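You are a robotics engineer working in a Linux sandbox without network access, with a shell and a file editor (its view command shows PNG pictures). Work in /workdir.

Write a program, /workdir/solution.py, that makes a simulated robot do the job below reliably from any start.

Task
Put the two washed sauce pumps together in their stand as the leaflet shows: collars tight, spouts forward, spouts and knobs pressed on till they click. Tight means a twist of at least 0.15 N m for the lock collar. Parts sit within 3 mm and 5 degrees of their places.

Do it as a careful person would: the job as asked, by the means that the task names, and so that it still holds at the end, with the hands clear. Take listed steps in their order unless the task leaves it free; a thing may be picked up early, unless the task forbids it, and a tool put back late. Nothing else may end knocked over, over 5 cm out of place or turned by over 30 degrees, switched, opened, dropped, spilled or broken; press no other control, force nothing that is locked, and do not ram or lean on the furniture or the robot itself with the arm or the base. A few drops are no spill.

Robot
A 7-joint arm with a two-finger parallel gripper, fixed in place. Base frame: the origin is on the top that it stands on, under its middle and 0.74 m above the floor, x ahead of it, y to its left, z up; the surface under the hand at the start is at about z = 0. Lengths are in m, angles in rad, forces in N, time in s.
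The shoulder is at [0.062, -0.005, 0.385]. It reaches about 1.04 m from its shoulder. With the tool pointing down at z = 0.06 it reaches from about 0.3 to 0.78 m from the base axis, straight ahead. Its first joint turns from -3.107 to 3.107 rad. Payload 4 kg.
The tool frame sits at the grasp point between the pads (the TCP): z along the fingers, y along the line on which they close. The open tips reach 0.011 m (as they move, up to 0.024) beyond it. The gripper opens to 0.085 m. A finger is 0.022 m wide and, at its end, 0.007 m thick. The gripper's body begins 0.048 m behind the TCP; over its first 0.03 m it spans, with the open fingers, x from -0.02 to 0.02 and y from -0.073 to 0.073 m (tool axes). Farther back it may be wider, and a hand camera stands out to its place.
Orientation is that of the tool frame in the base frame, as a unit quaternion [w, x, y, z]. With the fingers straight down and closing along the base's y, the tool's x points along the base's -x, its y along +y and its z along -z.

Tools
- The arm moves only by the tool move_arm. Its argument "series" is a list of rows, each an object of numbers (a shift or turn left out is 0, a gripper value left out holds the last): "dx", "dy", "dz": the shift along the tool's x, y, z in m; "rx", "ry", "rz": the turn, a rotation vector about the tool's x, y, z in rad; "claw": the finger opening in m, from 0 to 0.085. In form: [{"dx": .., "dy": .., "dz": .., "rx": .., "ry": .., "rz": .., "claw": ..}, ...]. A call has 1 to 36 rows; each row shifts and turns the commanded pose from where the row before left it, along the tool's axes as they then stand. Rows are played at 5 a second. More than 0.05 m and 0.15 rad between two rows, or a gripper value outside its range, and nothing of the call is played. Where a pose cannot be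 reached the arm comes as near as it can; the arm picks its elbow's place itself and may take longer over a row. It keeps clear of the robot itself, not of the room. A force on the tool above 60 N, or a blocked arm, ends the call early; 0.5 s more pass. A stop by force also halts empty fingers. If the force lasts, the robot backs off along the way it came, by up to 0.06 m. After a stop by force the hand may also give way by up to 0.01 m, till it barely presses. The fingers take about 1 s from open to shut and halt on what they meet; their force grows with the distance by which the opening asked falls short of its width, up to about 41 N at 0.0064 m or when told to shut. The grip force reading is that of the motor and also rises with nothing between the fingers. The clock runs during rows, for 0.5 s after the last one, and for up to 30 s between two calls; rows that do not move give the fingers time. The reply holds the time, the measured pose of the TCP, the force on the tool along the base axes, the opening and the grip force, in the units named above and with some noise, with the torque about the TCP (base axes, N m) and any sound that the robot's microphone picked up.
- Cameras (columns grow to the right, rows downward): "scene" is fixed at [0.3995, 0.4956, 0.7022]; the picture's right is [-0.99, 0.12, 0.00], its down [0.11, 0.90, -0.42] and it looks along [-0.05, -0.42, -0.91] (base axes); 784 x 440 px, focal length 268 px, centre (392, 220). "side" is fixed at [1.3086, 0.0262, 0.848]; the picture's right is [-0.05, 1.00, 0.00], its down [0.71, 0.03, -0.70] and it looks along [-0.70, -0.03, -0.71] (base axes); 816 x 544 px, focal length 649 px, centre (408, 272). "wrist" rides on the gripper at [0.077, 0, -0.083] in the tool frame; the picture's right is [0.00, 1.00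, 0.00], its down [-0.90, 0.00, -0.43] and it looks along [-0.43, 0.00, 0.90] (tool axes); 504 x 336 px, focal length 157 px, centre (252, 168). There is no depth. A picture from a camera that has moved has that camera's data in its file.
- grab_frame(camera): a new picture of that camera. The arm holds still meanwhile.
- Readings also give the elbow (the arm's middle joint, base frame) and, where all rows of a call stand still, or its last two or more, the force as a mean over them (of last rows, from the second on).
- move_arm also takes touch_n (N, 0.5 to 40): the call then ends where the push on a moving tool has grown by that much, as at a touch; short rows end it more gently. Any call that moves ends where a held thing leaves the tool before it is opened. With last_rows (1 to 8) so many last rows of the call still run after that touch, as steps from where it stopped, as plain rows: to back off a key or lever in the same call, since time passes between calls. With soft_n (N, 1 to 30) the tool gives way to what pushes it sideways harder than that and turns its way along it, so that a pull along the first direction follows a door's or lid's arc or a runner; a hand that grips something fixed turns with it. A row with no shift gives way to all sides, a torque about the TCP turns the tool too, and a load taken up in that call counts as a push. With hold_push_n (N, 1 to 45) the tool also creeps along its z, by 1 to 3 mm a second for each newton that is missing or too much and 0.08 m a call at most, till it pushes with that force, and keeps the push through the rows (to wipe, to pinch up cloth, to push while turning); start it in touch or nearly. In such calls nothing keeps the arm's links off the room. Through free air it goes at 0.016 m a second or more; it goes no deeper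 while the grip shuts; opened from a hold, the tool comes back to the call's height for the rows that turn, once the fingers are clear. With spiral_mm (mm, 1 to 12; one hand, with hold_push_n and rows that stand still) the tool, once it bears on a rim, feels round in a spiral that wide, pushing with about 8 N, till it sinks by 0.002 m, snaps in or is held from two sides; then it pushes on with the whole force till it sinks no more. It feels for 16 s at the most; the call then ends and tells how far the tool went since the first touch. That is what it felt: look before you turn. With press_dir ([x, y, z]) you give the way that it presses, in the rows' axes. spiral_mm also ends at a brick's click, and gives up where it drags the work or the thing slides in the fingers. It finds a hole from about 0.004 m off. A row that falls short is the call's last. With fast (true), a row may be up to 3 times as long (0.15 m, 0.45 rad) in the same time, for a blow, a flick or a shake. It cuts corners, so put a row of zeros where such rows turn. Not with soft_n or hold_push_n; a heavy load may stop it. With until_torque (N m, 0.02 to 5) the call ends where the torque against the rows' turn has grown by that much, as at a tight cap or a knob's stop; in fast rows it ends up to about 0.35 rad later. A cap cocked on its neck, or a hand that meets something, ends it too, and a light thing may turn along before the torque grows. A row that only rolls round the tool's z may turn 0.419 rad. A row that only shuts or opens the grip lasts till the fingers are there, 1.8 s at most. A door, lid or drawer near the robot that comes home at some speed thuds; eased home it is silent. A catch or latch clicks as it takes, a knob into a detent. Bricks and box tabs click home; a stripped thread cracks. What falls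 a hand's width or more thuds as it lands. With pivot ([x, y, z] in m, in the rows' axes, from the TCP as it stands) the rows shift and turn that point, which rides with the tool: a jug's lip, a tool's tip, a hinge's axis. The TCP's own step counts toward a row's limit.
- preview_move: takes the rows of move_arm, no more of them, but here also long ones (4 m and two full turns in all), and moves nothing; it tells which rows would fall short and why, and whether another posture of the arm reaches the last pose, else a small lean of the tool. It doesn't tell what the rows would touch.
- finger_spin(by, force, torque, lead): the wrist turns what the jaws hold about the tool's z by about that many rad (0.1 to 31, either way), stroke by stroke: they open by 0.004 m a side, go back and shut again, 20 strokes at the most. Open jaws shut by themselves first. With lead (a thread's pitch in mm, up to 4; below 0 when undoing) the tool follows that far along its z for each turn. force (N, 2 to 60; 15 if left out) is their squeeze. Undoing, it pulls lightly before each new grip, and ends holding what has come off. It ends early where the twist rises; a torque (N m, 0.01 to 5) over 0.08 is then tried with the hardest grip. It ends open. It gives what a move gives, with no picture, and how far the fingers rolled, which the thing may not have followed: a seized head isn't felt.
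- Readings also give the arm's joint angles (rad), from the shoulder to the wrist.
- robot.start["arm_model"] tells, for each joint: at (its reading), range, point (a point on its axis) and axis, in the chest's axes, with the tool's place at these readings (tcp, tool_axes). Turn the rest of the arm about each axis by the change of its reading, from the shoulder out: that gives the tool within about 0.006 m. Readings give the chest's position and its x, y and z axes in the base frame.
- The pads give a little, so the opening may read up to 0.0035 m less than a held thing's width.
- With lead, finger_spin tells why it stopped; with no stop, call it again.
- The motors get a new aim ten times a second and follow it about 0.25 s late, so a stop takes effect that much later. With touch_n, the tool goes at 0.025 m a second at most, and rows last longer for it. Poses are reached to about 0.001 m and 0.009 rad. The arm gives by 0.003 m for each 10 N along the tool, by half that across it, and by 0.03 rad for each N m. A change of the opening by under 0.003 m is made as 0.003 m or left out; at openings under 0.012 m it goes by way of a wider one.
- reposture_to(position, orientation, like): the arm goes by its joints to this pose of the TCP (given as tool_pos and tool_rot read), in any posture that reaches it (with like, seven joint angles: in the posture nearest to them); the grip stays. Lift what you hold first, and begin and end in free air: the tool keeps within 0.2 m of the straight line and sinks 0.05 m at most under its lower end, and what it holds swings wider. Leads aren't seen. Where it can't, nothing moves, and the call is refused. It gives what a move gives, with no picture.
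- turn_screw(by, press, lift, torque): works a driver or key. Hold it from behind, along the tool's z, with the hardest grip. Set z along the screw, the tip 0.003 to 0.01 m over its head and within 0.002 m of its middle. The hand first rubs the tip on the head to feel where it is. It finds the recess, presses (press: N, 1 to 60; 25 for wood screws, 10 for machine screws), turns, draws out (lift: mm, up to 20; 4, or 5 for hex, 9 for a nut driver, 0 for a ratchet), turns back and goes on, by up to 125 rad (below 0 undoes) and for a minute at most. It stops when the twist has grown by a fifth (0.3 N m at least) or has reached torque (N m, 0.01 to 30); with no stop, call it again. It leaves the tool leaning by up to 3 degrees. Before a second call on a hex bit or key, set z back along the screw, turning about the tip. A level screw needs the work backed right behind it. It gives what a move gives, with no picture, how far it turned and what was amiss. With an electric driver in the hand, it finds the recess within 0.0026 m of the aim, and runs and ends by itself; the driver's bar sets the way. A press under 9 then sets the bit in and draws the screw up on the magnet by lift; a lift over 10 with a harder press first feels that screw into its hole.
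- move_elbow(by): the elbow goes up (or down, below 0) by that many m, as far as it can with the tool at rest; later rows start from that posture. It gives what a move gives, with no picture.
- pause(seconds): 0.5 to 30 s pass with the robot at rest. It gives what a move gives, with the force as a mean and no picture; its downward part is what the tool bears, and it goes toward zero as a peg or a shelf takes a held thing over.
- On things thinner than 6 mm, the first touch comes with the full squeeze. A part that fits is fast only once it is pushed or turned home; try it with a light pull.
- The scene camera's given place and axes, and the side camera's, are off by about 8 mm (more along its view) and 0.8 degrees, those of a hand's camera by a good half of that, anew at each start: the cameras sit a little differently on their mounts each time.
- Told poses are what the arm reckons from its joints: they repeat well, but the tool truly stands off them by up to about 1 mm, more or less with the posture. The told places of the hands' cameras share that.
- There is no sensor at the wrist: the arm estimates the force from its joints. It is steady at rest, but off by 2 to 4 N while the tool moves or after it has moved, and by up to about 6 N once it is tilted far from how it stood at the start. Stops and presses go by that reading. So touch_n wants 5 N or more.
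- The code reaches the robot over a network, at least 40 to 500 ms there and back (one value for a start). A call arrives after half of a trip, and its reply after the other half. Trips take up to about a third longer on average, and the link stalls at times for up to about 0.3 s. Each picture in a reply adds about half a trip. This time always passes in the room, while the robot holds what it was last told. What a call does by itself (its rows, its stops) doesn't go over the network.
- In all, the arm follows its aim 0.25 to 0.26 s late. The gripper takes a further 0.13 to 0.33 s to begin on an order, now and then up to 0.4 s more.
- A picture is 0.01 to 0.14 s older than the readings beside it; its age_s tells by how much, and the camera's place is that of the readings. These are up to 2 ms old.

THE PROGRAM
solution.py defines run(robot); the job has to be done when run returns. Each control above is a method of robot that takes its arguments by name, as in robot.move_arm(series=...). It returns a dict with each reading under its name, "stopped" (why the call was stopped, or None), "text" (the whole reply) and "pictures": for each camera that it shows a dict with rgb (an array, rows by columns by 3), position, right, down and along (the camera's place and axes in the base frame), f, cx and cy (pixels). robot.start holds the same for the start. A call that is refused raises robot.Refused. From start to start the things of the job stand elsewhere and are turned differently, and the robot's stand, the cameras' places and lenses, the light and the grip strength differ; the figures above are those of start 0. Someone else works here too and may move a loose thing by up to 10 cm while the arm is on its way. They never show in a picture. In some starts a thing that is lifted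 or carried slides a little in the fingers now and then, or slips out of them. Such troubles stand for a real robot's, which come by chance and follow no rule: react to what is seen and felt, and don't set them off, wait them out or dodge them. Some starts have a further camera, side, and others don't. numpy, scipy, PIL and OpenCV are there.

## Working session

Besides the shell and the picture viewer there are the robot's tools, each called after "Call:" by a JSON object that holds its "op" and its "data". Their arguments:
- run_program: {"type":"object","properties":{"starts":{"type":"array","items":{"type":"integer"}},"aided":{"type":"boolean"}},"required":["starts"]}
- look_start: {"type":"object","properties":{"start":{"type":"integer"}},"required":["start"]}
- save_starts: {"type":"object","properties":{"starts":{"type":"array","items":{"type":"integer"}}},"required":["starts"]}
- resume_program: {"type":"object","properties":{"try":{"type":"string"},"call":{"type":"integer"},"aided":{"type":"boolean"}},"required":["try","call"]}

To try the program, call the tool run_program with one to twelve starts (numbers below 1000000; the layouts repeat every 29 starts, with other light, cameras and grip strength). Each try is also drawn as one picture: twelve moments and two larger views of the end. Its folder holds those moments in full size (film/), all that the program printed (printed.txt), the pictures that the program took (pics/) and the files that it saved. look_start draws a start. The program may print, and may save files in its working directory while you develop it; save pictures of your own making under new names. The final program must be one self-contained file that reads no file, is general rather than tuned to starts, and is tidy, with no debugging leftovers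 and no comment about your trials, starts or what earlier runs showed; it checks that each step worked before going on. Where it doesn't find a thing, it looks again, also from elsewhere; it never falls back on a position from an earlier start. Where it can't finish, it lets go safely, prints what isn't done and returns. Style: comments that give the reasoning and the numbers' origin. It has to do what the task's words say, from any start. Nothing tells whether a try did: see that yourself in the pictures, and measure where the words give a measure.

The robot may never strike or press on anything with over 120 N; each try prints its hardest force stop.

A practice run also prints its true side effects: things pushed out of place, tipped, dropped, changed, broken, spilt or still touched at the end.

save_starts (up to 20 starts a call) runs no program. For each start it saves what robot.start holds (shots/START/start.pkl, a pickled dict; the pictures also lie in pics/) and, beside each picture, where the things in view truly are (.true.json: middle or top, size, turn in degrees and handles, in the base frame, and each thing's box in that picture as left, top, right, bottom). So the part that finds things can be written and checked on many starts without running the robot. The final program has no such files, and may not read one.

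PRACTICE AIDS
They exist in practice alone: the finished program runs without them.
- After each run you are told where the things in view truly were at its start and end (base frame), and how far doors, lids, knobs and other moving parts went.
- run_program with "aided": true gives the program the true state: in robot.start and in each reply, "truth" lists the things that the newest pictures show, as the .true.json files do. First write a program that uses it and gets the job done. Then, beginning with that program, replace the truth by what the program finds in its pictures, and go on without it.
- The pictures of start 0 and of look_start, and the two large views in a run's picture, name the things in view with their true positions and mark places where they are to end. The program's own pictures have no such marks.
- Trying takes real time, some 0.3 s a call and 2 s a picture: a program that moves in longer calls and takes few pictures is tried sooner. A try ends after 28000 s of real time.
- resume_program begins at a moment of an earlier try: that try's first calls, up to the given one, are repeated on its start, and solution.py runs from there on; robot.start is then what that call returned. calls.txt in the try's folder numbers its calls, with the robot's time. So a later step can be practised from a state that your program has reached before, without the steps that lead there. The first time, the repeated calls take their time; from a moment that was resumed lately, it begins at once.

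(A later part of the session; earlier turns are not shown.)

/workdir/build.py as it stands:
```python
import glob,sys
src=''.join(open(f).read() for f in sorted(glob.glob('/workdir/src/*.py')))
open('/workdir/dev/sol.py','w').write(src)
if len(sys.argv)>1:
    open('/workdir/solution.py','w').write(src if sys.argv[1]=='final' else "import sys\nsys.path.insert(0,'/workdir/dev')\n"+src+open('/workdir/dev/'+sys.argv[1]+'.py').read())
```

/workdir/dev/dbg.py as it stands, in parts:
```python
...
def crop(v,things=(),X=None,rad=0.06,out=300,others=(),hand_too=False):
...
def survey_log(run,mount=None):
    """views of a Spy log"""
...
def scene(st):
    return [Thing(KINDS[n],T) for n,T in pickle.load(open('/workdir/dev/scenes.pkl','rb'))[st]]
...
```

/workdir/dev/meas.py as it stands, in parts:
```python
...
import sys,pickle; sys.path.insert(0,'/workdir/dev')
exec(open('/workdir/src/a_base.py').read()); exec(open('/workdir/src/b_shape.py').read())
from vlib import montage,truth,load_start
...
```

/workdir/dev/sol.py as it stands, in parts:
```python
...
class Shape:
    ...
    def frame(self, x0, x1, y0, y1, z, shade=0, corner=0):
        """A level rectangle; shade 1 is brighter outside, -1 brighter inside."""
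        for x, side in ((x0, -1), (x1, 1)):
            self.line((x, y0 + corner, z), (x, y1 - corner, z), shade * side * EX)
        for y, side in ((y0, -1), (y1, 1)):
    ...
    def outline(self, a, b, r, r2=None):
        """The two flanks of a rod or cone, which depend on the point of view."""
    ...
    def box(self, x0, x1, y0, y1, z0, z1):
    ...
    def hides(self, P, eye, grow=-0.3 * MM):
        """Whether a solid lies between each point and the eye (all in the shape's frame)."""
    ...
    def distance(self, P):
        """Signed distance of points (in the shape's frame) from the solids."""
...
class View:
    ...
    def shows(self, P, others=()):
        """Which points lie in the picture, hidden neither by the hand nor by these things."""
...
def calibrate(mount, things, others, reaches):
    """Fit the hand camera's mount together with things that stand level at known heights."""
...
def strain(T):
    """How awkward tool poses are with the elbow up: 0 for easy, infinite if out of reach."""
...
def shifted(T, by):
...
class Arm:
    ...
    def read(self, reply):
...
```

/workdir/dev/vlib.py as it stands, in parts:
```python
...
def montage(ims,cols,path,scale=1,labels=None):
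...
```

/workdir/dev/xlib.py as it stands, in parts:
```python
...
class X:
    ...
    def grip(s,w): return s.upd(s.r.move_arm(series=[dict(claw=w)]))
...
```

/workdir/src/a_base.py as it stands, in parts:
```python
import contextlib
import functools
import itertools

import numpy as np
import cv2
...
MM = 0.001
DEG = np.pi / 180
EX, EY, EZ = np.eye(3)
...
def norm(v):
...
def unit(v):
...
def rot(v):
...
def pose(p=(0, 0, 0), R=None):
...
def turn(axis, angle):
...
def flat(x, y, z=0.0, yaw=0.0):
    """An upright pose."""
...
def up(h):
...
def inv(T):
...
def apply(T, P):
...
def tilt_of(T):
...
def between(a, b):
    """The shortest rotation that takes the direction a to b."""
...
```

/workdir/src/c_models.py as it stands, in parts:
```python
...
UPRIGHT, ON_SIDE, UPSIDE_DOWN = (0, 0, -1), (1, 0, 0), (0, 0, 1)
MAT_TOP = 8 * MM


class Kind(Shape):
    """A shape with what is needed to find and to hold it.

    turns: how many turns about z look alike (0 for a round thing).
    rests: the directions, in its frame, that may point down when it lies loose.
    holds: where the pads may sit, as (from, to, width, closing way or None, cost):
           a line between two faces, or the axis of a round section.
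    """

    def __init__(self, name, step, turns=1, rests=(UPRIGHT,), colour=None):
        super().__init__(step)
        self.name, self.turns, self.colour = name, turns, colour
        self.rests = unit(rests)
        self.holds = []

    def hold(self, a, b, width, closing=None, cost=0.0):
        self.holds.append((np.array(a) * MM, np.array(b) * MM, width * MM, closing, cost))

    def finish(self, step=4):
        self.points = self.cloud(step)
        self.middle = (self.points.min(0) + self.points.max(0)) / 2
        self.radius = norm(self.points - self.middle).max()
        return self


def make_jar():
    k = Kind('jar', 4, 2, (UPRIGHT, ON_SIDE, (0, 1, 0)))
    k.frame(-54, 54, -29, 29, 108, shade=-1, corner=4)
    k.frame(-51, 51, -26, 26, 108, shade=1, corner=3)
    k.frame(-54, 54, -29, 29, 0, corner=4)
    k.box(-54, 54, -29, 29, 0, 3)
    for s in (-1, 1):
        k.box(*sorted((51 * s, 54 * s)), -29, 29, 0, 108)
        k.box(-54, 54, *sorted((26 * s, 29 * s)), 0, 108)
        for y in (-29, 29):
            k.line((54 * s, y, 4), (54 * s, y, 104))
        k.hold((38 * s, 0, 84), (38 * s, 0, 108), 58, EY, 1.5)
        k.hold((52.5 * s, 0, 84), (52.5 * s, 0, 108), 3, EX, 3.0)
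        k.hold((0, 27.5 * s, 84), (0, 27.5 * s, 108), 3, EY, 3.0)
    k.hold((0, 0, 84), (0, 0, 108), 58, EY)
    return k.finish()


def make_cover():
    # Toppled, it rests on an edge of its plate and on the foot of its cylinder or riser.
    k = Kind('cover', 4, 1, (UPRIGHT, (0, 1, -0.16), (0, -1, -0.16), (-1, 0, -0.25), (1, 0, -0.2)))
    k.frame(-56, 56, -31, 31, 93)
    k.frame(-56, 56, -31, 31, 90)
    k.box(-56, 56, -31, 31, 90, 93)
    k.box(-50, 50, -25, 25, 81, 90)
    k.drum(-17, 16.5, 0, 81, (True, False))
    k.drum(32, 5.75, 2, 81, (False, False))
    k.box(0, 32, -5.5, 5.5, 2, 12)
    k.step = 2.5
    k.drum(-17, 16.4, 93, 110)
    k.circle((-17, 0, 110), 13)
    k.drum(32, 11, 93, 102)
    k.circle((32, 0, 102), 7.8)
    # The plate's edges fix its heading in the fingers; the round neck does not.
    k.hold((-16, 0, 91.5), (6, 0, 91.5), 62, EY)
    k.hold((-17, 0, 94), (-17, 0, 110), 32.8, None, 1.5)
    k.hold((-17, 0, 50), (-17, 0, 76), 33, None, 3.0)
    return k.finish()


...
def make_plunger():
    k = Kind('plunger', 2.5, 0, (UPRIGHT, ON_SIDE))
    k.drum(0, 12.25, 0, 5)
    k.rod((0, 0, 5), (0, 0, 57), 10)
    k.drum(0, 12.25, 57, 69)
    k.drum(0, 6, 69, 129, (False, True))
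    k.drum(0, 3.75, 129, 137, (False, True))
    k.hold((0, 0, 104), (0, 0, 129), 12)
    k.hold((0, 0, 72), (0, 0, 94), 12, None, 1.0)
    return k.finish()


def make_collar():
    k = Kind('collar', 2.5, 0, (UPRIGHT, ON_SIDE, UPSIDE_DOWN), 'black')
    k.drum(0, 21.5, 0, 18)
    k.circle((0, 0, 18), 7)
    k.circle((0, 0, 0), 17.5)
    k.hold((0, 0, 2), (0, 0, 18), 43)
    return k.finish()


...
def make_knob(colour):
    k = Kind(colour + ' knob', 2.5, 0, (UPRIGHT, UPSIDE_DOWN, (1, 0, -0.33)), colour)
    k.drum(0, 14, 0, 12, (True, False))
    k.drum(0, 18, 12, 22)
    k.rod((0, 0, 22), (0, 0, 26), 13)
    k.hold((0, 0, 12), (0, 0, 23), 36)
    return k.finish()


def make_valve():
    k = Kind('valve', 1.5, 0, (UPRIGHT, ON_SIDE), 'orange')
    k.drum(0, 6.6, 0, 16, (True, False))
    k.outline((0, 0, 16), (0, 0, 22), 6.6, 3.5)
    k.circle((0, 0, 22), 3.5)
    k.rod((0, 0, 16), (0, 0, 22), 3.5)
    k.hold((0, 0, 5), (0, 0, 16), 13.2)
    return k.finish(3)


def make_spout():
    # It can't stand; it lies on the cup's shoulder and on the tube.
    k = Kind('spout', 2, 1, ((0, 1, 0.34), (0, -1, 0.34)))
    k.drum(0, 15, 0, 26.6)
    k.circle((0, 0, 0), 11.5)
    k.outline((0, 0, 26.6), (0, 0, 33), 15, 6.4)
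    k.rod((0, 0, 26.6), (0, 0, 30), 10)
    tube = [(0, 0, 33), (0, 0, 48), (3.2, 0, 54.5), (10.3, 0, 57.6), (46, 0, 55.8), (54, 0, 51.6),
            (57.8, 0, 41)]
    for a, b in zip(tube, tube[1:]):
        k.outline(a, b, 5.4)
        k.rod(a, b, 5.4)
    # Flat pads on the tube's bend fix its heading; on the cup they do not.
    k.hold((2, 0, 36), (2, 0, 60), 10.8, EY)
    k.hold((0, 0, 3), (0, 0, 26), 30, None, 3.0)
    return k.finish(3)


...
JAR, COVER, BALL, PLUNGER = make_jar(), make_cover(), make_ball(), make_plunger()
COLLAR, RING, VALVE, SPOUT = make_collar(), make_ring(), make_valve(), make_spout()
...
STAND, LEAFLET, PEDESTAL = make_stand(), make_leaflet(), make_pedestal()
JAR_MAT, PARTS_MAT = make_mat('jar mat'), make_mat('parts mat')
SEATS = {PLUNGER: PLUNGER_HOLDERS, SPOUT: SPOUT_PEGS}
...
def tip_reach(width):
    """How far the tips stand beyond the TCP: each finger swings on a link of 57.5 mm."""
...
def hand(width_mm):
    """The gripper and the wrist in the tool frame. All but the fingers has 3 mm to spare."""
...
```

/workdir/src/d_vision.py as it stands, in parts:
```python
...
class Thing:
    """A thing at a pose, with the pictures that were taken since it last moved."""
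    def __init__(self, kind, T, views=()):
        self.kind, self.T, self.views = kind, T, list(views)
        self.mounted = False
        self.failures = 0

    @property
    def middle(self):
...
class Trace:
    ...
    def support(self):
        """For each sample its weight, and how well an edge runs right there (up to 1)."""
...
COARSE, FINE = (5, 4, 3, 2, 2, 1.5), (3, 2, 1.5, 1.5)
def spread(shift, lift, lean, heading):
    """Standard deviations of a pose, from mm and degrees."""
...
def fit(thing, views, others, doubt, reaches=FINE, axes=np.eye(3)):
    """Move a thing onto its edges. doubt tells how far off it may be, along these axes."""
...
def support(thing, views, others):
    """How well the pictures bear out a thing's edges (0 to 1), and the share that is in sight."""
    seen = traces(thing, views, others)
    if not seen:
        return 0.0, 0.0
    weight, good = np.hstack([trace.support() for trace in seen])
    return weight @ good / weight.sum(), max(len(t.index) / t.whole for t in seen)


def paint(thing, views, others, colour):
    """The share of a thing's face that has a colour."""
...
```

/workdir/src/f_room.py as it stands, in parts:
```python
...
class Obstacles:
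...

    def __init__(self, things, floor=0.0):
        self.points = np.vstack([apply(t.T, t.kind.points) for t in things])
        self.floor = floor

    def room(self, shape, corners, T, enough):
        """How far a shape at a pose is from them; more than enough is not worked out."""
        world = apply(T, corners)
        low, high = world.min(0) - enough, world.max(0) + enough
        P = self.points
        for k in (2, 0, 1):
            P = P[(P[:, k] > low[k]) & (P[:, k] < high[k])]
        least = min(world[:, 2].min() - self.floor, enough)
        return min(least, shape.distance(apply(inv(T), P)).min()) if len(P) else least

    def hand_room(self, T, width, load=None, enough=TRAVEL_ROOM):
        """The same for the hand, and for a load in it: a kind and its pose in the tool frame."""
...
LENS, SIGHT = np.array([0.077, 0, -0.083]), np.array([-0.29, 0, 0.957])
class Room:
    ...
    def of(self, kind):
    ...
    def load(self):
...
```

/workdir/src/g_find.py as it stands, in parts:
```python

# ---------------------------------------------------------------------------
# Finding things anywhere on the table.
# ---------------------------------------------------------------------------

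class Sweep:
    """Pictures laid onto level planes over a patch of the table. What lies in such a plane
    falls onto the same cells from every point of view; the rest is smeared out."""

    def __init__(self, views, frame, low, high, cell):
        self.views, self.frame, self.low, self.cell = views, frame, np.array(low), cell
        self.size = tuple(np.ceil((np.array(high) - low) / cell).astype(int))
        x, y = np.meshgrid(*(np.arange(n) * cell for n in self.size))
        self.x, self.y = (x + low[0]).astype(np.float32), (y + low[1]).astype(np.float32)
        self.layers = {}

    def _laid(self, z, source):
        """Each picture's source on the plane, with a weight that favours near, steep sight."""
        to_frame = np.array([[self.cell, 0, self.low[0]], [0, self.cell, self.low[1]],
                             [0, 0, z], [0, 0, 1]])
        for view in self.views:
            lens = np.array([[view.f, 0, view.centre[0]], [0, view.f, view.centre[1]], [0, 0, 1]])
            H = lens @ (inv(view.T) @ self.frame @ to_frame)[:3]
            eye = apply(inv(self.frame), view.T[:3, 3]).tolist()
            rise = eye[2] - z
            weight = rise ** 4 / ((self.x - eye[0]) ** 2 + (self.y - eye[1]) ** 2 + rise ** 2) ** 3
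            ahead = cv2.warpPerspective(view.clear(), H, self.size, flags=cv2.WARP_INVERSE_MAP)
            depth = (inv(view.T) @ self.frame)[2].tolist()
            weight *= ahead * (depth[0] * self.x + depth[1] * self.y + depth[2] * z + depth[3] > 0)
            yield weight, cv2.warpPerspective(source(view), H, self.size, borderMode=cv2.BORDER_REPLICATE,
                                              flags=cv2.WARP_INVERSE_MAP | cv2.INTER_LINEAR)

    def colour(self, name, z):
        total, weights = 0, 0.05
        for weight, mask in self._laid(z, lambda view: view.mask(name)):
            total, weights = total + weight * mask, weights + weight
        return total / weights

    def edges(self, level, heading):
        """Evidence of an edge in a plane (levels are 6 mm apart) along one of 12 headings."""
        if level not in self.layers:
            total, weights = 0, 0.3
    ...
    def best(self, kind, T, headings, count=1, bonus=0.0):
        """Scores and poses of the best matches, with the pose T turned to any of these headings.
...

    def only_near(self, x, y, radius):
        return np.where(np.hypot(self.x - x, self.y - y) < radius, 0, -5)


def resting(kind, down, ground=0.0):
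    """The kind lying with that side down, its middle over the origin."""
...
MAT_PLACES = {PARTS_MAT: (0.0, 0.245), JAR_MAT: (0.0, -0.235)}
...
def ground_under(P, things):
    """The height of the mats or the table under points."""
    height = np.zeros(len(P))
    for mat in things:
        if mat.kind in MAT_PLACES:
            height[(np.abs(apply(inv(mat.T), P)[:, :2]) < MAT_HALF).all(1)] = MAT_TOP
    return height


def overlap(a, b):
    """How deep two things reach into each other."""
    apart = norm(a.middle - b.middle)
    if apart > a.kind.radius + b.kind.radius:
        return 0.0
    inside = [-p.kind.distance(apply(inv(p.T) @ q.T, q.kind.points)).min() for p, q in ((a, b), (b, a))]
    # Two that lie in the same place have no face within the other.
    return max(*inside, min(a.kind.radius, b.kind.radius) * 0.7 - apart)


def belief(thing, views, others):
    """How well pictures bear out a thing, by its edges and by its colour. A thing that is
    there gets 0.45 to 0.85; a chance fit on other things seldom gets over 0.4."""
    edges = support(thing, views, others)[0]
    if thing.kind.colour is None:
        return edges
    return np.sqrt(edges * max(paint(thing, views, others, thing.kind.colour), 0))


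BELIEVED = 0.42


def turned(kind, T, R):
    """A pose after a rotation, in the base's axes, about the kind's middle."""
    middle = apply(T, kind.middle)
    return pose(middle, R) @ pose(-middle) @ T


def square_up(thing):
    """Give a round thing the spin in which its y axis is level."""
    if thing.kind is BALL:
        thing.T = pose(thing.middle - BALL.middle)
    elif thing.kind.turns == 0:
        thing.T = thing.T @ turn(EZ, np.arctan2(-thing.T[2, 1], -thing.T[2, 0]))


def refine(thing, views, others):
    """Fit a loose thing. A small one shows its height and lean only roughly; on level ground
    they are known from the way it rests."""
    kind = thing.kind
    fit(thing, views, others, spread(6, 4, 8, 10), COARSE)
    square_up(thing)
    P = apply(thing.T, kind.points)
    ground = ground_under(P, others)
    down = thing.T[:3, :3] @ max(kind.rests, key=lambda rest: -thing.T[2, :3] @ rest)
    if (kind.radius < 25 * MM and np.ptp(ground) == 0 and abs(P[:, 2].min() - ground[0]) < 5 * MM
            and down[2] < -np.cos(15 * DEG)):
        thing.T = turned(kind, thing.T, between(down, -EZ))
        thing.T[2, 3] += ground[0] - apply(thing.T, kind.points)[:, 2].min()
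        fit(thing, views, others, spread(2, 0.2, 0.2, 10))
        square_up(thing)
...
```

View /tmp/a.png

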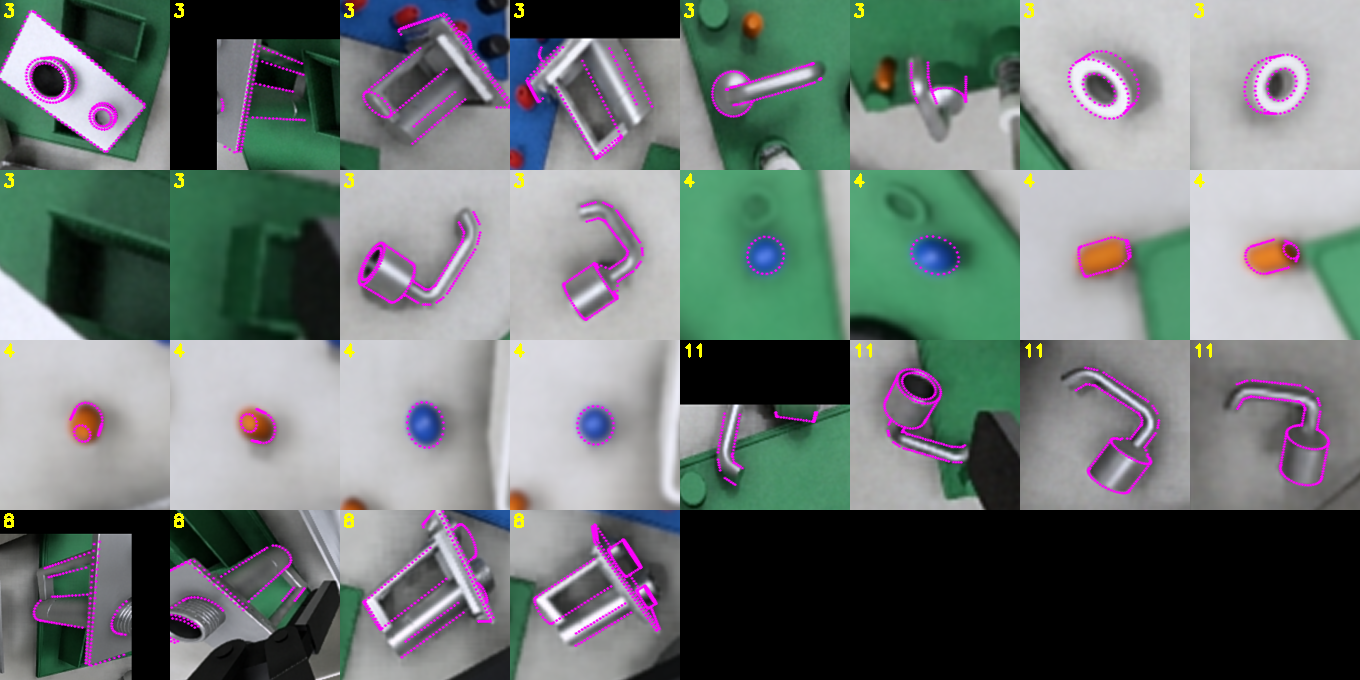

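```bash
cd /workdir && python3 - <<'E'
s=open('src/c_models.py').read()
s=s.replace('''    rests: the directions, in its frame, that may point down when it lies loose.
''','''    rests: the directions, in its frame, that may point down when it lies loose.
    falls: further such directions, that come about only by a fall.
    twins: half turns (about these axes) after which it has much the same outline.
''')
s=s.replace('''    def __init__(self, name, step, turns=1, rests=(UPRIGHT,), colour=None):
        super().__init__(step)
        self.name, self.turns, self.colour = name, turns, colour
        self.rests = unit(rests)
''','''    def __init__(self, name, step, turns=1, rests=(UPRIGHT,), falls=(), twins=(), colour=None):
        super().__init__(step)
        self.name, self.turns, self.twins, self.colour = name, turns, twins, colour
        self.rests, self.falls = [unit(d) for d in rests], [unit(d) for d in falls]
''')
s=s.replace("Kind('jar', 4, 2, (UPRIGHT, ON_SIDE, (0, 1, 0)))","Kind('jar', 4, 2, falls=(ON_SIDE, (0, 1, 0), UPSIDE_DOWN))")
s=s.replace("    k = Kind('cover', 4, 1, (UPRIGHT, (0, 1, -0.16), (0, -1, -0.16), (-1, 0, -0.25), (1, 0, -0.2)))\n",
"""    k = Kind('cover', 4, 1, (UPRIGHT, (0, 1, -0.16), (0, -1, -0.16)),
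             ((-1, 0, -0.25), (1, 0, -0.2), (0.16, 0, 1)), (EZ,))
""")
s=s.replace("""    k.box(-50, 50, -25, 25, 81, 90)
""","""    k.frame(-50, 50, -25, 25, 81)
    k.box(-50, 50, -25, 25, 81, 90)
""")
s=s.replace("Kind('plunger', 2.5, 0, (UPRIGHT, ON_SIDE))","Kind('plunger', 2.5, 0, falls=(ON_SIDE,))")
s=s.replace("Kind('collar', 2.5, 0, (UPRIGHT, ON_SIDE, UPSIDE_DOWN), 'black')","Kind('collar', 2.5, 0, falls=(ON_SIDE, UPSIDE_DOWN), twins=(EY,), colour='black')")
s=s.replace("Kind(colour + ' knob', 2.5, 0, (UPRIGHT, UPSIDE_DOWN, (1, 0, -0.33)), colour)","Kind(colour + ' knob', 2.5, 0, falls=(UPSIDE_DOWN, (1, 0, -0.33)), colour=colour)")
s=s.replace("Kind('valve', 1.5, 0, (UPRIGHT, ON_SIDE), 'orange')","Kind('valve', 1.5, 0, (UPRIGHT, ON_SIDE), twins=(EX,), colour='orange')")
s=s.replace("((0, 1, 0.34), (0, -1, 0.34))","((0, 1, 0.29), (0, -1, 0.29))")
s=s.replace("""    k.hold((0, 0, 3), (0, 0, 26), 30, None, 3.0)
""","""    k.hold((0, 0, 3), (0, 0, 26), 30, None, 3.0)
    k.hold((0, 0, 34), (0, 0, 48), 10.8, None, 4.0)
""")
open('src/c_models.py','w').write(s)

s=open('src/d_vision.py').read()
s=s.replace("""    return weight @ good / weight.sum(), max(len(t.index) / t.whole for t in seen)""",
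"""    # A few samples prove little, so three blank ones are counted in.
    return weight @ good / (weight.sum() + 3), max(len(t.index) / t.whole for t in seen)""")
s=s.replace("""        self.mounted = False
        self.failures = 0
""","""        self.mounted = False
        self.level = False
        self.failures = 0
""")
open('src/d_vision.py','w').write(s)

s=open('src/g_find.py').read()
a=s.index('def belief'); 
s=s[:a]+'''def belief(thing, views, others):
    """How well pictures bear out a thing, by its edges and by its colour. A thing that is
    there gets 0.45 to 0.85; a chance fit on other things seldom gets over 0.4."""
    edges, share = support(thing, views, others)
    edges *= min(2 * share, 1)
    if thing.kind.colour is None:
        return edges
    return np.sqrt(edges * max(paint(thing, views, others, thing.kind.colour), 0))


BELIEVED = 0.41


def turned(kind, T, R):
    """A pose after a rotation, in the base's axes, about the kind's middle."""
    middle = apply(T, kind.middle)
    return pose(middle, R) @ pose(-middle) @ T


def nearest_rest(thing, rests):
    """Of these directions in a thing's frame, the one that points down most; in the base's axes."""
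    return thing.T[:3, :3] @ max(rests, key=lambda rest: -thing.T[2, :3] @ rest)


def square_up(thing):
    """Give a round thing the spin in which its y axis is level. A ring has no top or bottom."""
    if thing.kind is BALL:
        thing.T = pose(thing.middle - BALL.middle)
    if thing.kind is RING and thing.T[2, 2] < 0:
        thing.T = turned(RING, thing.T, rot(np.pi * thing.T[:3, 0]))
    if thing.kind.turns == 0:
        thing.T = thing.T @ turn(EZ, np.arctan2(-thing.T[2, 1], -thing.T[2, 0]))


def refine(thing, views, others):
    """Fit a loose thing. A small one shows its height and lean only roughly; on level ground
    they are known from the way it rests."""
    kind = thing.kind
    fit(thing, views, others, spread(6, 4, 8, 10), COARSE)
    square_up(thing)
    P = apply(thing.T, kind.points)
    ground, down = ground_under(P, others), nearest_rest(thing, kind.rests + kind.falls)
    thing.level = (kind.radius < 29 * MM and np.ptp(ground) == 0
                   and abs(P[:, 2].min() - ground[0]) < 4 * MM and down[2] < -np.cos(15 * DEG))
    if thing.level:
        thing.T = turned(kind, thing.T, between(down, -EZ))
        thing.T[2, 3] += ground[0] - apply(thing.T, kind.points)[:, 2].min()
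        fit(thing, views, others, spread(2, 0.2, 0.2, 10))
        square_up(thing)


def rate(kind, poses, views, others):
    """Fit a thing from each of these poses, and from the twins of the best. Gives them with
    their ratings, the best first. A pose that only a fall brings about needs more proof."""
    def rated(T):
        thing = Thing(kind, T, views)
        refine(thing, views, others)
        usual, unusual = (nearest_rest(thing, rests)[2] for rests in (kind.rests, kind.rests + kind.falls))
        return belief(thing, views, others) - 0.06 * (unusual < usual), thing

    found = sorted(map(rated, poses), key=lambda sighting: -sighting[0])
    found += [rated(turned(kind, thing.T, rot(np.pi * thing.T[:3, :3] @ axis)))
              for _, thing in found[:4] for axis in kind.twins]
    return sorted(found, key=lambda sighting: -sighting[0])


def guess(kind, sweep, others, bonus, ground, rests):
    """Poses in which the pictures may show a thing of that kind."""
    guesses = []
    for down in rests:
        T = resting(kind, down, ground)
        # Headings so close that the outline moves by 5 mm from one to the next.
        turns = kind.turns if abs(down[2]) > 0.99 else 1
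        headings = np.arange(0, 2 * np.pi / turns, 5 * MM / kind.radius) if turns else [0]
        coloured = sweep.colour(kind.colour, apply(T, kind.middle)[2]) if kind.colour else 0
        found = sweep.best(kind, T, headings, 6, bonus + coloured)
        # The best two of each way to rest are always tried.
        guesses += [(score + (k < 2), T) for k, (score, T) in enumerate(found) if score > 0.1]
    poses = [T for _, T in sorted(guesses, key=lambda guess: -guess[0])[:14]]
    # Thin, shiny parts that stand in their seats on the mat show little in a level plane.
    for mat in others:
        if mat.kind is PARTS_MAT and ground < 0.05:
            seats = [mat.T @ flat(x * MM, y * MM, MAT_TOP) for x, y in SEATS.get(kind, ())]
            poses += [T @ turn(EZ, yaw * DEG) for T in seats if sweep.covers(T[:3, 3])
                      for yaw in range(0, 360 * kind.turns or 1, 30)]
    return poses


def find_parts(sweep, known, wanted, fallen=False, ground=MAT_TOP / 2, hints=()):
    """Up to the wanted number of each kind, lying at about that height beside the known things.
    hints are further poses to try."""
    found = []
    # What lies on a blue mat belongs to another job.
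    size = round(0.05 / sweep.cell)
    foreign = cv2.blur(sweep.colour('blue', MAT_TOP), (size, size)) > 0.25
    for kind, count in wanted.items():
        others = known + found
        taken = np.uint8(foreign & (kind not in (JAR, COVER)))
        for other in others:
            P = apply(inv(sweep.frame) @ other.T, other.kind.points)
            if other.kind not in (LEAFLET, PEDESTAL):
                P = P[np.abs(P[:, 2] - ground - 20 * MM) < 8 * MM]
            if len(P) and other.kind not in MAT_PLACES and (ground < 0.05 or other.kind is not COVER):
                hull = cv2.convexHull(np.int32((P[:, :2] - sweep.low) / sweep.cell))
                cv2.fillConvexPoly(taken, hull, 1)
        poses = guess(kind, sweep, others, -5.0 * taken, ground, kind.rests + kind.falls * fallen)
        for rating, thing in rate(kind, poses + list(hints), sweep.views, others):
            solid = [t for t in known + found if t.kind not in MAT_PLACES]
            if count and rating > BELIEVED and all(overlap(thing, t) < 5 * MM for t in solid):
                found.append(thing)
                count -= 1
    return found
'''
s=s.replace('''    def only_near(self''','''    def covers(self, point):
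        cell = (apply(inv(self.frame), point)[:2] - self.low) / self.cell
        return (cell > 0).all() and (cell < self.size).all()

    def only_near(self''')
open('src/g_find.py','w').write(s)

s=open('src/f_room.py').read()
s=s.replace('''    def __init__(self, things, floor=0.0):
        self.points = np.vstack([apply(t.T, t.kind.points) for t in things])
        self.floor = floor
''','''    def __init__(self, things, floor=0.0):
        self.points = np.vstack([apply(t.T, t.kind.points) for t in things])
        self.things, self.floor = things, floor

    def around(self, point, radius):
        """The same, but quicker to ask, for a hand that stays near a point."""
        near = copy.copy(self)
        near.points = self.points[norm(self.points - point) < radius]
        return near
''')
s=s.replace('''        least = min(world[:, 2].min() - self.floor, enough)
''','''        least = min(world[:, 2].min() - self.floor, enough)
        if low[2] < MAT_TOP:
            least = min(least, (world[:, 2] - ground_under(world, self.things)).min())
''')
open('src/f_room.py','w').write(s)
s=open('src/a_base.py').read()
s=s.replace("import contextlib\nimport functools\n","import contextlib\nimport copy\nimport functools\nimport heapq\n")
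open('src/a_base.py','w').write(s)

open('src/i_grasp.py','w').write('''

# ---------------------------------------------------------------------------
# Choosing a grip that suits both where a part lies and where it is to go.
# ---------------------------------------------------------------------------

SPINS = np.arange(24) * 15 * DEG
# The hand comes in and backs off along its axis by this much, and lifts a part by that much:
# enough to draw a cover out of its holder, which is 33 mm deep.
BACK_OFF, LIFT = 55 * MM, 45 * MM
# A part waits this far above its host while the camera looks past it.
HOVER = 35 * MM


class Place:
    """Where a part is to be set down: a pose in the frame of its host.

    entry: from how far above that pose the two can touch.
    play: the room to each side on the way in; 0 on open ground.
    guide: a rod that the part has to be threaded on first.
    """

    def __init__(self, host, offset, entry=0.0, play=0.0, guide=None):
        self.host, self.offset, self.entry, self.play, self.guide = host, offset, entry, play, guide

    @property
    def T(self):
        return self.host.T @ self.offset

    def after(self, motion):
        return Place(self.host, self.offset @ motion, self.entry, self.play, self.guide)


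def likenesses(kind):
    """The turns of a part, in its own frame, that change nothing."""
    return [turn(EZ, angle) for angle in SPINS[::24 // (kind.turns or 24)]]


def backed(T, by):
    return T @ up(-by)


class Grips:
    """All ways to hold a kind: tool poses in its frame, their holds, and what speaks against each."""

    def __init__(self, kind):
        self.kind, self.fitting, rows = kind, {}, []
        for hold in kind.holds:
            a, b, width, closing, cost = hold
            axis, length, tip = unit(b - a), norm(b - a), tip_reach(width)
            if kind.turns == 0:
                sides = [EY]
            else:
                sides = [rot(axis * spin) @ EY for spin in SPINS] if closing is None else [closing, -closing]
            for pitch, aside, deep in itertools.product(SPINS, (0, -7, 7), (-6, -3, 0, 3, 5, 7, 10, 14)):
                # The hold's line in the plane of the pads, which are 22 mm wide and 37 mm long.
                middle = np.array([aside * MM, 0, tip - deep * MM])
                line = middle + np.outer(np.linspace(-0.5, 0.5, 21) * length, rot(-pitch * EY) @ -EZ)
                line = line[(np.abs(line[:, 0]) < 11 * MM) & (line[:, 2] < tip) & (line[:, 2] > tip - 37 * MM)]
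                contact = length * len(line) / 21
                if contact < min(6 * MM, 0.99 * length):
                    continue
                margin = min(11 * MM - abs(line[:, 0].mean()), tip - line[:, 2].mean())
                if margin < 2.4 * MM:
                    continue
                against = (cost + 2.5 * max(1 - contact / min(length, 14 * MM), 0)
                           + 2.5 * max(1 - margin / (6 * MM), 0) + 0.03 * abs(aside))
                for y in sides:
                    R = np.array([np.cross(y, -axis), y, -axis]).T @ rot(pitch * EY)
                    rows.append((pose((a + b) / 2 - R @ middle, R), hold, against))
        self.T, self.cost = np.array([row[0] for row in rows]), np.array([row[2] for row in rows])
        self.holds = [row[1] for row in rows]
        self.width = np.array([hold[2] for hold in self.holds])

    def room(self, k, gap, back=0.0):
        """How far the part is from the hand, opened by gap on each side and backed off."""
        if (k, gap, back) not in self.fitting:
            P = apply(inv(backed(self.T[k], back)), self.kind.points)
            self.fitting[k, gap, back] = hand(round((self.width[k] + 2 * gap) / MM)).distance(P).min()
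        return self.fitting[k, gap, back]


grips_of = functools.lru_cache(maxsize=None)(Grips)


def awkwardness(tools, width, rise):
    """What speaks against tool poses that have to be reached from that much higher up."""
    raised = tools + pose(EZ * rise) - np.eye(4)
    back = tools.copy()
    back[..., :3, 3] -= BACK_OFF * tools[..., :3, 2]
    lean = 1 + tools[..., 2, 2]
    cost = np.maximum(np.maximum(strain(tools), strain(raised)), strain(back)) + 6 * lean
    # The fingers' lowest corner has to stay above the table; at 80 degrees of lean the hand does not.
    low = (tools[..., 2, 3] + tools[..., 2, 2] * tip_reach(width) - np.abs(tools[..., 2, 0]) * 11 * MM
           - np.abs(tools[..., 2, 1]) * (width / 2 + 10 * MM))
    return np.where((low < MM) | (lean > 0.85), np.inf, cost)


def free_gap(grips, k, tool, obstacles, gaps, rise=0.0):
    """The widest of these gaps beside a part with which the hand is free at a pose and on its
    way to or from there; None if there is none."""
    width = grips.width[k]

    def free(T, opening, needed):
        return obstacles.hand_room(T, opening, enough=needed + MM) >= needed

    if not all(free(shifted(tool, EZ * h), width, 1.2 * MM) for h in np.arange(0, rise + MM, 15 * MM)):
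        return None
    for gap in gaps:
        gap = min(gap, (0.085 - width) / 2)
        if free(tool, width + gap, 1.2 * MM) and all(
                free(backed(tool, back), width + 2 * gap, (1.2 + 50 * back) * MM)
                and grips.room(k, gap, back) > min(gap - MM, 2 * MM) for back in np.arange(4) * BACK_OFF / 3):
            return gap
    return None


PICK_GAPS, RELEASE_GAPS = (11 * MM, 7 * MM, 4 * MM), (6 * MM, 3 * MM)


class Plan:
    def __init__(self, cost, hold, part, tool, gap, place, release):
        self.cost, self.hold, self.part, self.tool, self.place = cost, hold, part, tool, place
        self.opening, self.release = hold[2] + 2 * gap, hold[2] + 2 * release


def plans(room, thing, places, firm=False):
    """Ways to bring a thing to any of these places in one grip, the easiest first.
    firm allows only the kind's first hold."""
    kind, grips = thing.kind, grips_of(thing.kind)
    parts = [thing.T @ like for like in likenesses(kind)]
    if kind is RING and tilt_of(thing.T) > 60 * DEG:
        parts += [turned(RING, T, rot(np.pi * T[:3, 0])) for T in parts]
    places = [place.after(like) for place in places for like in likenesses(kind)]
    obstacles = room.obstacles(thing)
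    picks = np.array(parts)[:, None] @ grips.T
    pick_cost = awkwardness(picks, grips.width, LIFT)
    pick_cost += 0.1 * (3 - np.sum(picks[..., :3, :3] * room.arm.T[:3, :3], (-1, -2)))
    usable = np.flatnonzero(np.isfinite(pick_cost.min(0))
                            & [hold is kind.holds[0] or not firm for hold in grips.holds])
    place_cost = np.full((len(places), len(grips.T)), np.inf)
    for j, place in enumerate(places):
        tools = place.T @ grips.T[usable]
        place_cost[j, usable] = awkwardness(tools, grips.width[usable], place.entry + HOVER)
        # The camera should see the host, with no tall neighbour in between.
        if place.play:
            mouth = apply(place.T, EZ * (place.entry + 2 * MM))
            eyes = tools[:, :3, :3] @ LENS + tools[:, :3, 3] + EZ * (place.entry + HOVER)
            for other in room.others(thing, place.host, place.guide):
                if other.mounted and norm(other.middle - mouth) < 0.15:
                    back = inv(other.T)
                    place_cost[j, usable] += 1.5 * other.kind.hides(apply(back, eyes), apply(back, mouth), 0)
    pick_order, place_order = pick_cost.argsort(0), place_cost.argsort(0)
    near_pick = obstacles.around(thing.middle, 0.48)

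    @functools.lru_cache(maxsize=None)
    def pick_gap(k, i):
        return free_gap(grips, k, picks[i, k], near_pick, PICK_GAPS, LIFT)

    @functools.lru_cache(maxsize=None)
    def release_gap(k, j):
        return free_gap(grips, k, places[j].T @ grips.T[k], obstacles, RELEASE_GAPS, places[j].entry + HOVER)

    def enter(k, a, b):
        if a < len(parts) and b < len(places):
            cost = grips.cost[k] + pick_cost[pick_order[a, k], k] + place_cost[place_order[b, k], k]
            if np.isfinite(cost):
                heapq.heappush(queue, (cost, k, a, b, False))

    # The costly checks are made only for the most promising grip at a time.
    queue = []
    for k in usable:
        enter(k, 0, 0)
    for _ in range(6000):
        if not queue:
            return
        cost, k, a, b, checked = heapq.heappop(queue)
        i, j = pick_order[a, k], place_order[b, k]
        if checked:
            yield Plan(cost, grips.holds[k], parts[i], picks[i, k], pick_gap(k, i), places[j], release_gap(k, j))
            enter(k, a + 1, b)
        elif grips.room(k, 0.6 * MM) < 0:
            continue
        elif pick_gap(k, i) is None:
            enter(k, a + 1, b)
        elif release_gap(k, j) is None:
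            enter(k, a, b + 1)
        else:
            narrow = max(PICK_GAPS[0] - pick_gap(k, i), 0) + max(RELEASE_GAPS[0] - release_gap(k, j), 0)
            heapq.heappush(queue, (cost + 0.2 * narrow / MM, k, a, b, True))


def open_places(room, thing, down=-EZ):
    """The two roomiest spots on the mats where a thing may be set down for a new grip."""
    kind, others = thing.kind, room.others(thing)
    points = np.vstack([apply(t.T, t.kind.points) for t in others])
    points = points[points[:, 2] > MAT_TOP + 2 * MM, :2]
    spots = []
    for mat in (t for t in others if t.kind in MAT_PLACES):
        for x, y in itertools.product(np.arange(-4, 6) * 0.02, np.arange(-3, 4) * 0.02):
            clear = norm(points - apply(mat.T, (x, y, 0))[:2]).min()
            spots.append((clear, mat, flat(x, y)))
    spots = [max((s for s in spots if s[1].kind is mat), key=lambda s: s[0]) for mat in MAT_PLACES]
    rest = resting(kind, down, MAT_TOP)
    wide = norm(apply(rest, kind.points)[:, :2]).max()
    headings = SPINS[:1] if kind.turns == 0 and abs(down[2]) > 0.99 else SPINS[::2]
    return [Place(mat, at @ turn(EZ, heading) @ rest)
            for clear, mat, at in spots if clear > wide + 8 * MM for heading in headings]


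def peg_places(room, thing):
    """A spout can't stand; it waits on one of the mat's pegs, which are 13 mm high."""
    mat = room.of(PARTS_MAT)[0]
    places = [Place(mat, flat(x * MM, y * MM, MAT_TOP, heading), 13 * MM, 0.9 * MM)
              for x, y in SPOUT_PEGS for heading in SPINS]
    return vacant(room, thing, places)


def vacant(room, thing, places):
    """Those of the places where the thing would be clear of all but its host."""
    return [place for place in places
            if all(overlap(Thing(thing.kind, place.T), other) < -3 * MM
                   for other in room.others(thing, place.host)
                   if other.kind is not VALVE and norm(other.middle - place.T[:3, 3]) < other.kind.radius + 0.1)]
''')
s=open('src/g_find.py').read()
s=s.replace('''    """How deep two things reach into each other."""
    apart = norm(a.middle - b.middle)
    if apart > a.kind.radius + b.kind.radius:
        return 0.0
''','''    """How deep two things reach into each other; below 0 if they are apart."""
    apart = norm(a.middle - b.middle)
    if apart > a.kind.radius + b.kind.radius + 0.01:
        return -0.01
''')
open('src/g_find.py','w').write(s)
s=open('src/i_grasp.py').read()
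s=s.replace("""                   for other in room.others(thing, place.host)
                   if other.kind is not VALVE and norm(other.middle - place.T[:3, 3]) < other.kind.radius + 0.1)]""","""                   for other in room.others(thing, place.host) if not (other.kind is VALVE and other.mounted))]""")
open('src/i_grasp.py','w').write(s)
E
python3 build.py; cd dev; (OMP_NUM_THREADS=1 python3 t6.py /tmp/s1.pkl 1 3 4 5 7 8 10 > /tmp/o1 2>&1 &  OMP_NUM_THREADS=1 python3 t6.py /tmp/s2.pkl 11 0 2 6 9 12 23 > /tmp/o2 2>&1; wait); cat /tmp/o1 /tmp/o2 | sed -E 's/\| (spout|plunger) [5-9][0-9][^|]*//g; s/dm.*\] +\|/|/' | cut -c1-260; python3 -c "
import pickle;pickle.dump({**pickle.load(open('/tmp/s1.pkl','rb')),**pickle.load(open('/tmp/s2.pkl','rb'))},open('scenes.pkl','wb'))"
```

```text
1 18 [] | spout 29 None down [-0.14 -0.99  0.08]
3 18 [] | cover 47 [ 0. -4. -2.] down [-0.1  -0.97 -0.24] 
4 18 ['ball'] | ball 64 [ 1. -0. -1.] down [-0. -0. -1.]
5 18 [] dm [ 0.5 -1.4 -1. ] yaw 45.1 err [ 1.2  1.3 -0.6] [0.6 0.4 1. ]  
7 18 [] | collar 62 [ -5.   1. -11.] down [ 0.44  0.   -0.9 ] 
8 18 [] | cover 48 [-1.  1. -5.] down [ 0.05 -0.99 -0.1 ] 
10 18 [] | ring 47 [-1.  1. -0.] down [ 1. -0. -0.]
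11 18 ['spout'] | collar 65 [-0.  1.  1.] down [0.28 0.   0.96] 
0 18 [] | spout 48 None down [ 0.11 -0.98  0.18]
2 18 [] | spout 47 [-1.  0. -2.] down [-0.02 -0.97  0.23]
6 18 [] | ring 59 [-0. -3. -1.] down [ 0.56 -0.   -0.83]
9 18 [] | ring 59 [ 0.  2. -1.] down [ 0.42 -0.   -0.91]
12 18 [] | spout 42 [ 2. -1. -2.] down [-0.04 -0.97  0.26]
23 18 [] | collar 72 [-2.  2. -3.] down [ 0.06  0.   -1.  ] 
```

```bash
cd /workdir && python3 - <<'E'
s=open('src/g_find.py').read()
a=s.index('def refine'); b=s.index('def rate')
s=s[:a]+'''def refine(thing, views, others):
    """Fit a loose thing, and give the belief in it. A small one shows its height and lean only
    roughly; on level ground they are known from the way it rests, unless it clearly leans."""
    kind = thing.kind
    square_up(thing)
    level = Thing(kind, turned(kind, thing.T, between(nearest_rest(thing, kind.rests + kind.falls), -EZ)))
    fit(thing, views, others, spread(6, 4, 8, 10), COARSE)
    rating, thing.level = belief(thing, views, others), False
    if kind.radius < 30 * MM:
        P = apply(level.T, kind.points)
        ground = ground_under([thing.middle], others)[0] if P[:, 2].min() < 0.05 else PLATE_TOP
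        level.T[2, 3] += ground - P[:, 2].min()
        fit(level, views, others, spread(6, 0.2, 0.2, 10), COARSE)
        P = apply(level.T, kind.points)
        buried = (P[:, 2] - ground_under(P, others)).min() < -1.5 * MM
        if not buried and belief(level, views, others) > rating - 0.05:
            thing.T, thing.level, rating = level.T, True, max(rating, belief(level, views, others))
    square_up(thing)
    return rating


'''+s[b:]
s=s.replace('''        refine(thing, views, others)
        usual, unusual = (nearest_rest(thing, rests)[2] for rests in (kind.rests, kind.rests + kind.falls))
        return belief(thing, views, others) - 0.06 * (unusual < usual), thing
''','''        rating = refine(thing, views, others)
        usual, unusual = (nearest_rest(thing, rests)[2] for rests in (kind.rests, kind.rests + kind.falls))
        return rating - 0.06 * (unusual < usual) - 0.05 * (kind.radius < 30 * MM and not thing.level), thing
''')
s=s.replace("height = np.zeros(len(P))","height = np.zeros(len(P))")
open('src/g_find.py','w').write(s)
s=open('src/c_models.py').read()
s=s.replace("MAT_TOP = 8 * MM\n","# Heights over the table: of a mat, and of the plate of a cover that sits on its jar.\nMAT_TOP, PLATE_TOP = 8 * MM, 119 * MM\n")
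open('src/c_models.py','w').write(s)
E
python3 build.py; cd dev; cat > t7.py <<'E'
from dbg import *
ims=[];lab=[]
for st,kinds in ((1,(SPOUT,)),(7,(COLLAR,)),(11,(COLLAR,)),(3,(COVER,)),(8,(COVER,))):
    mount=np.zeros(6)
    s,A,tr=survey_log('018_start%d'%st,mount); S=scene(st)
    for t in S[:3]: t.views=A
    calibrate(mount,S[:3],S,(8,6,4,3,2,1.5))
    for t in S:
        if t.kind in kinds and (t.kind is not COVER or tilt_of(t.T)>1):
            O=[o for o in S if o is not t]
            if t.kind is COLLAR: t.T=pose((*t.middle[:2],0.008)); print(refine(t,A,O),t.level)
            X=t.middle; print(st,t.kind.name,np.round(apply(inv(S[0].T),X),3),np.round(support(t,A[:10],S),2),np.round(support(t,A[10:],S),2))
            vs=sorted([v for v in A if v.shows(apply(t.T,t.kind.points),S[3:4]).mean()>0.9],key=lambda v:norm(v.T[:3,3]-X))[:3]
            for v in vs: ims.append(crop(v,[t],X,max(0.04,t.kind.radius*1.2),220,S)); lab.append(st)
montage(ims,6,'/tmp/a.png',1,lab)
E
python3 t7.py
```

```text
1 spout [0.008 0.438 0.01 ] [0.45 1.  ] [0.5  0.53]
1 spout [-0.108  0.182  0.007] [0.5  0.51] [0.08 0.29]
0.7182048749906793 True
7 collar [0.065 0.246 0.016] [0.64 0.76] [0.65 0.75]
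0.7043255666995355 True
7 collar [-0.008  0.253  0.016] [0.65 0.77] [0.66 0.75]
0.7246652815091463 False
11 collar [0.064 0.247 0.015] [0.64 0.74] [0.66 0.74]
0.7315893426815339 True
11 collar [-0.008  0.253  0.016] [0.65 0.76] [0.66 0.76]
3 cover [-0.173 -0.431  0.027] [0.46 1.  ] [0.49 1.  ]
8 cover [-0.181 -0.397  0.02 ] [0.49 1.  ] [0.34 0.03]
```

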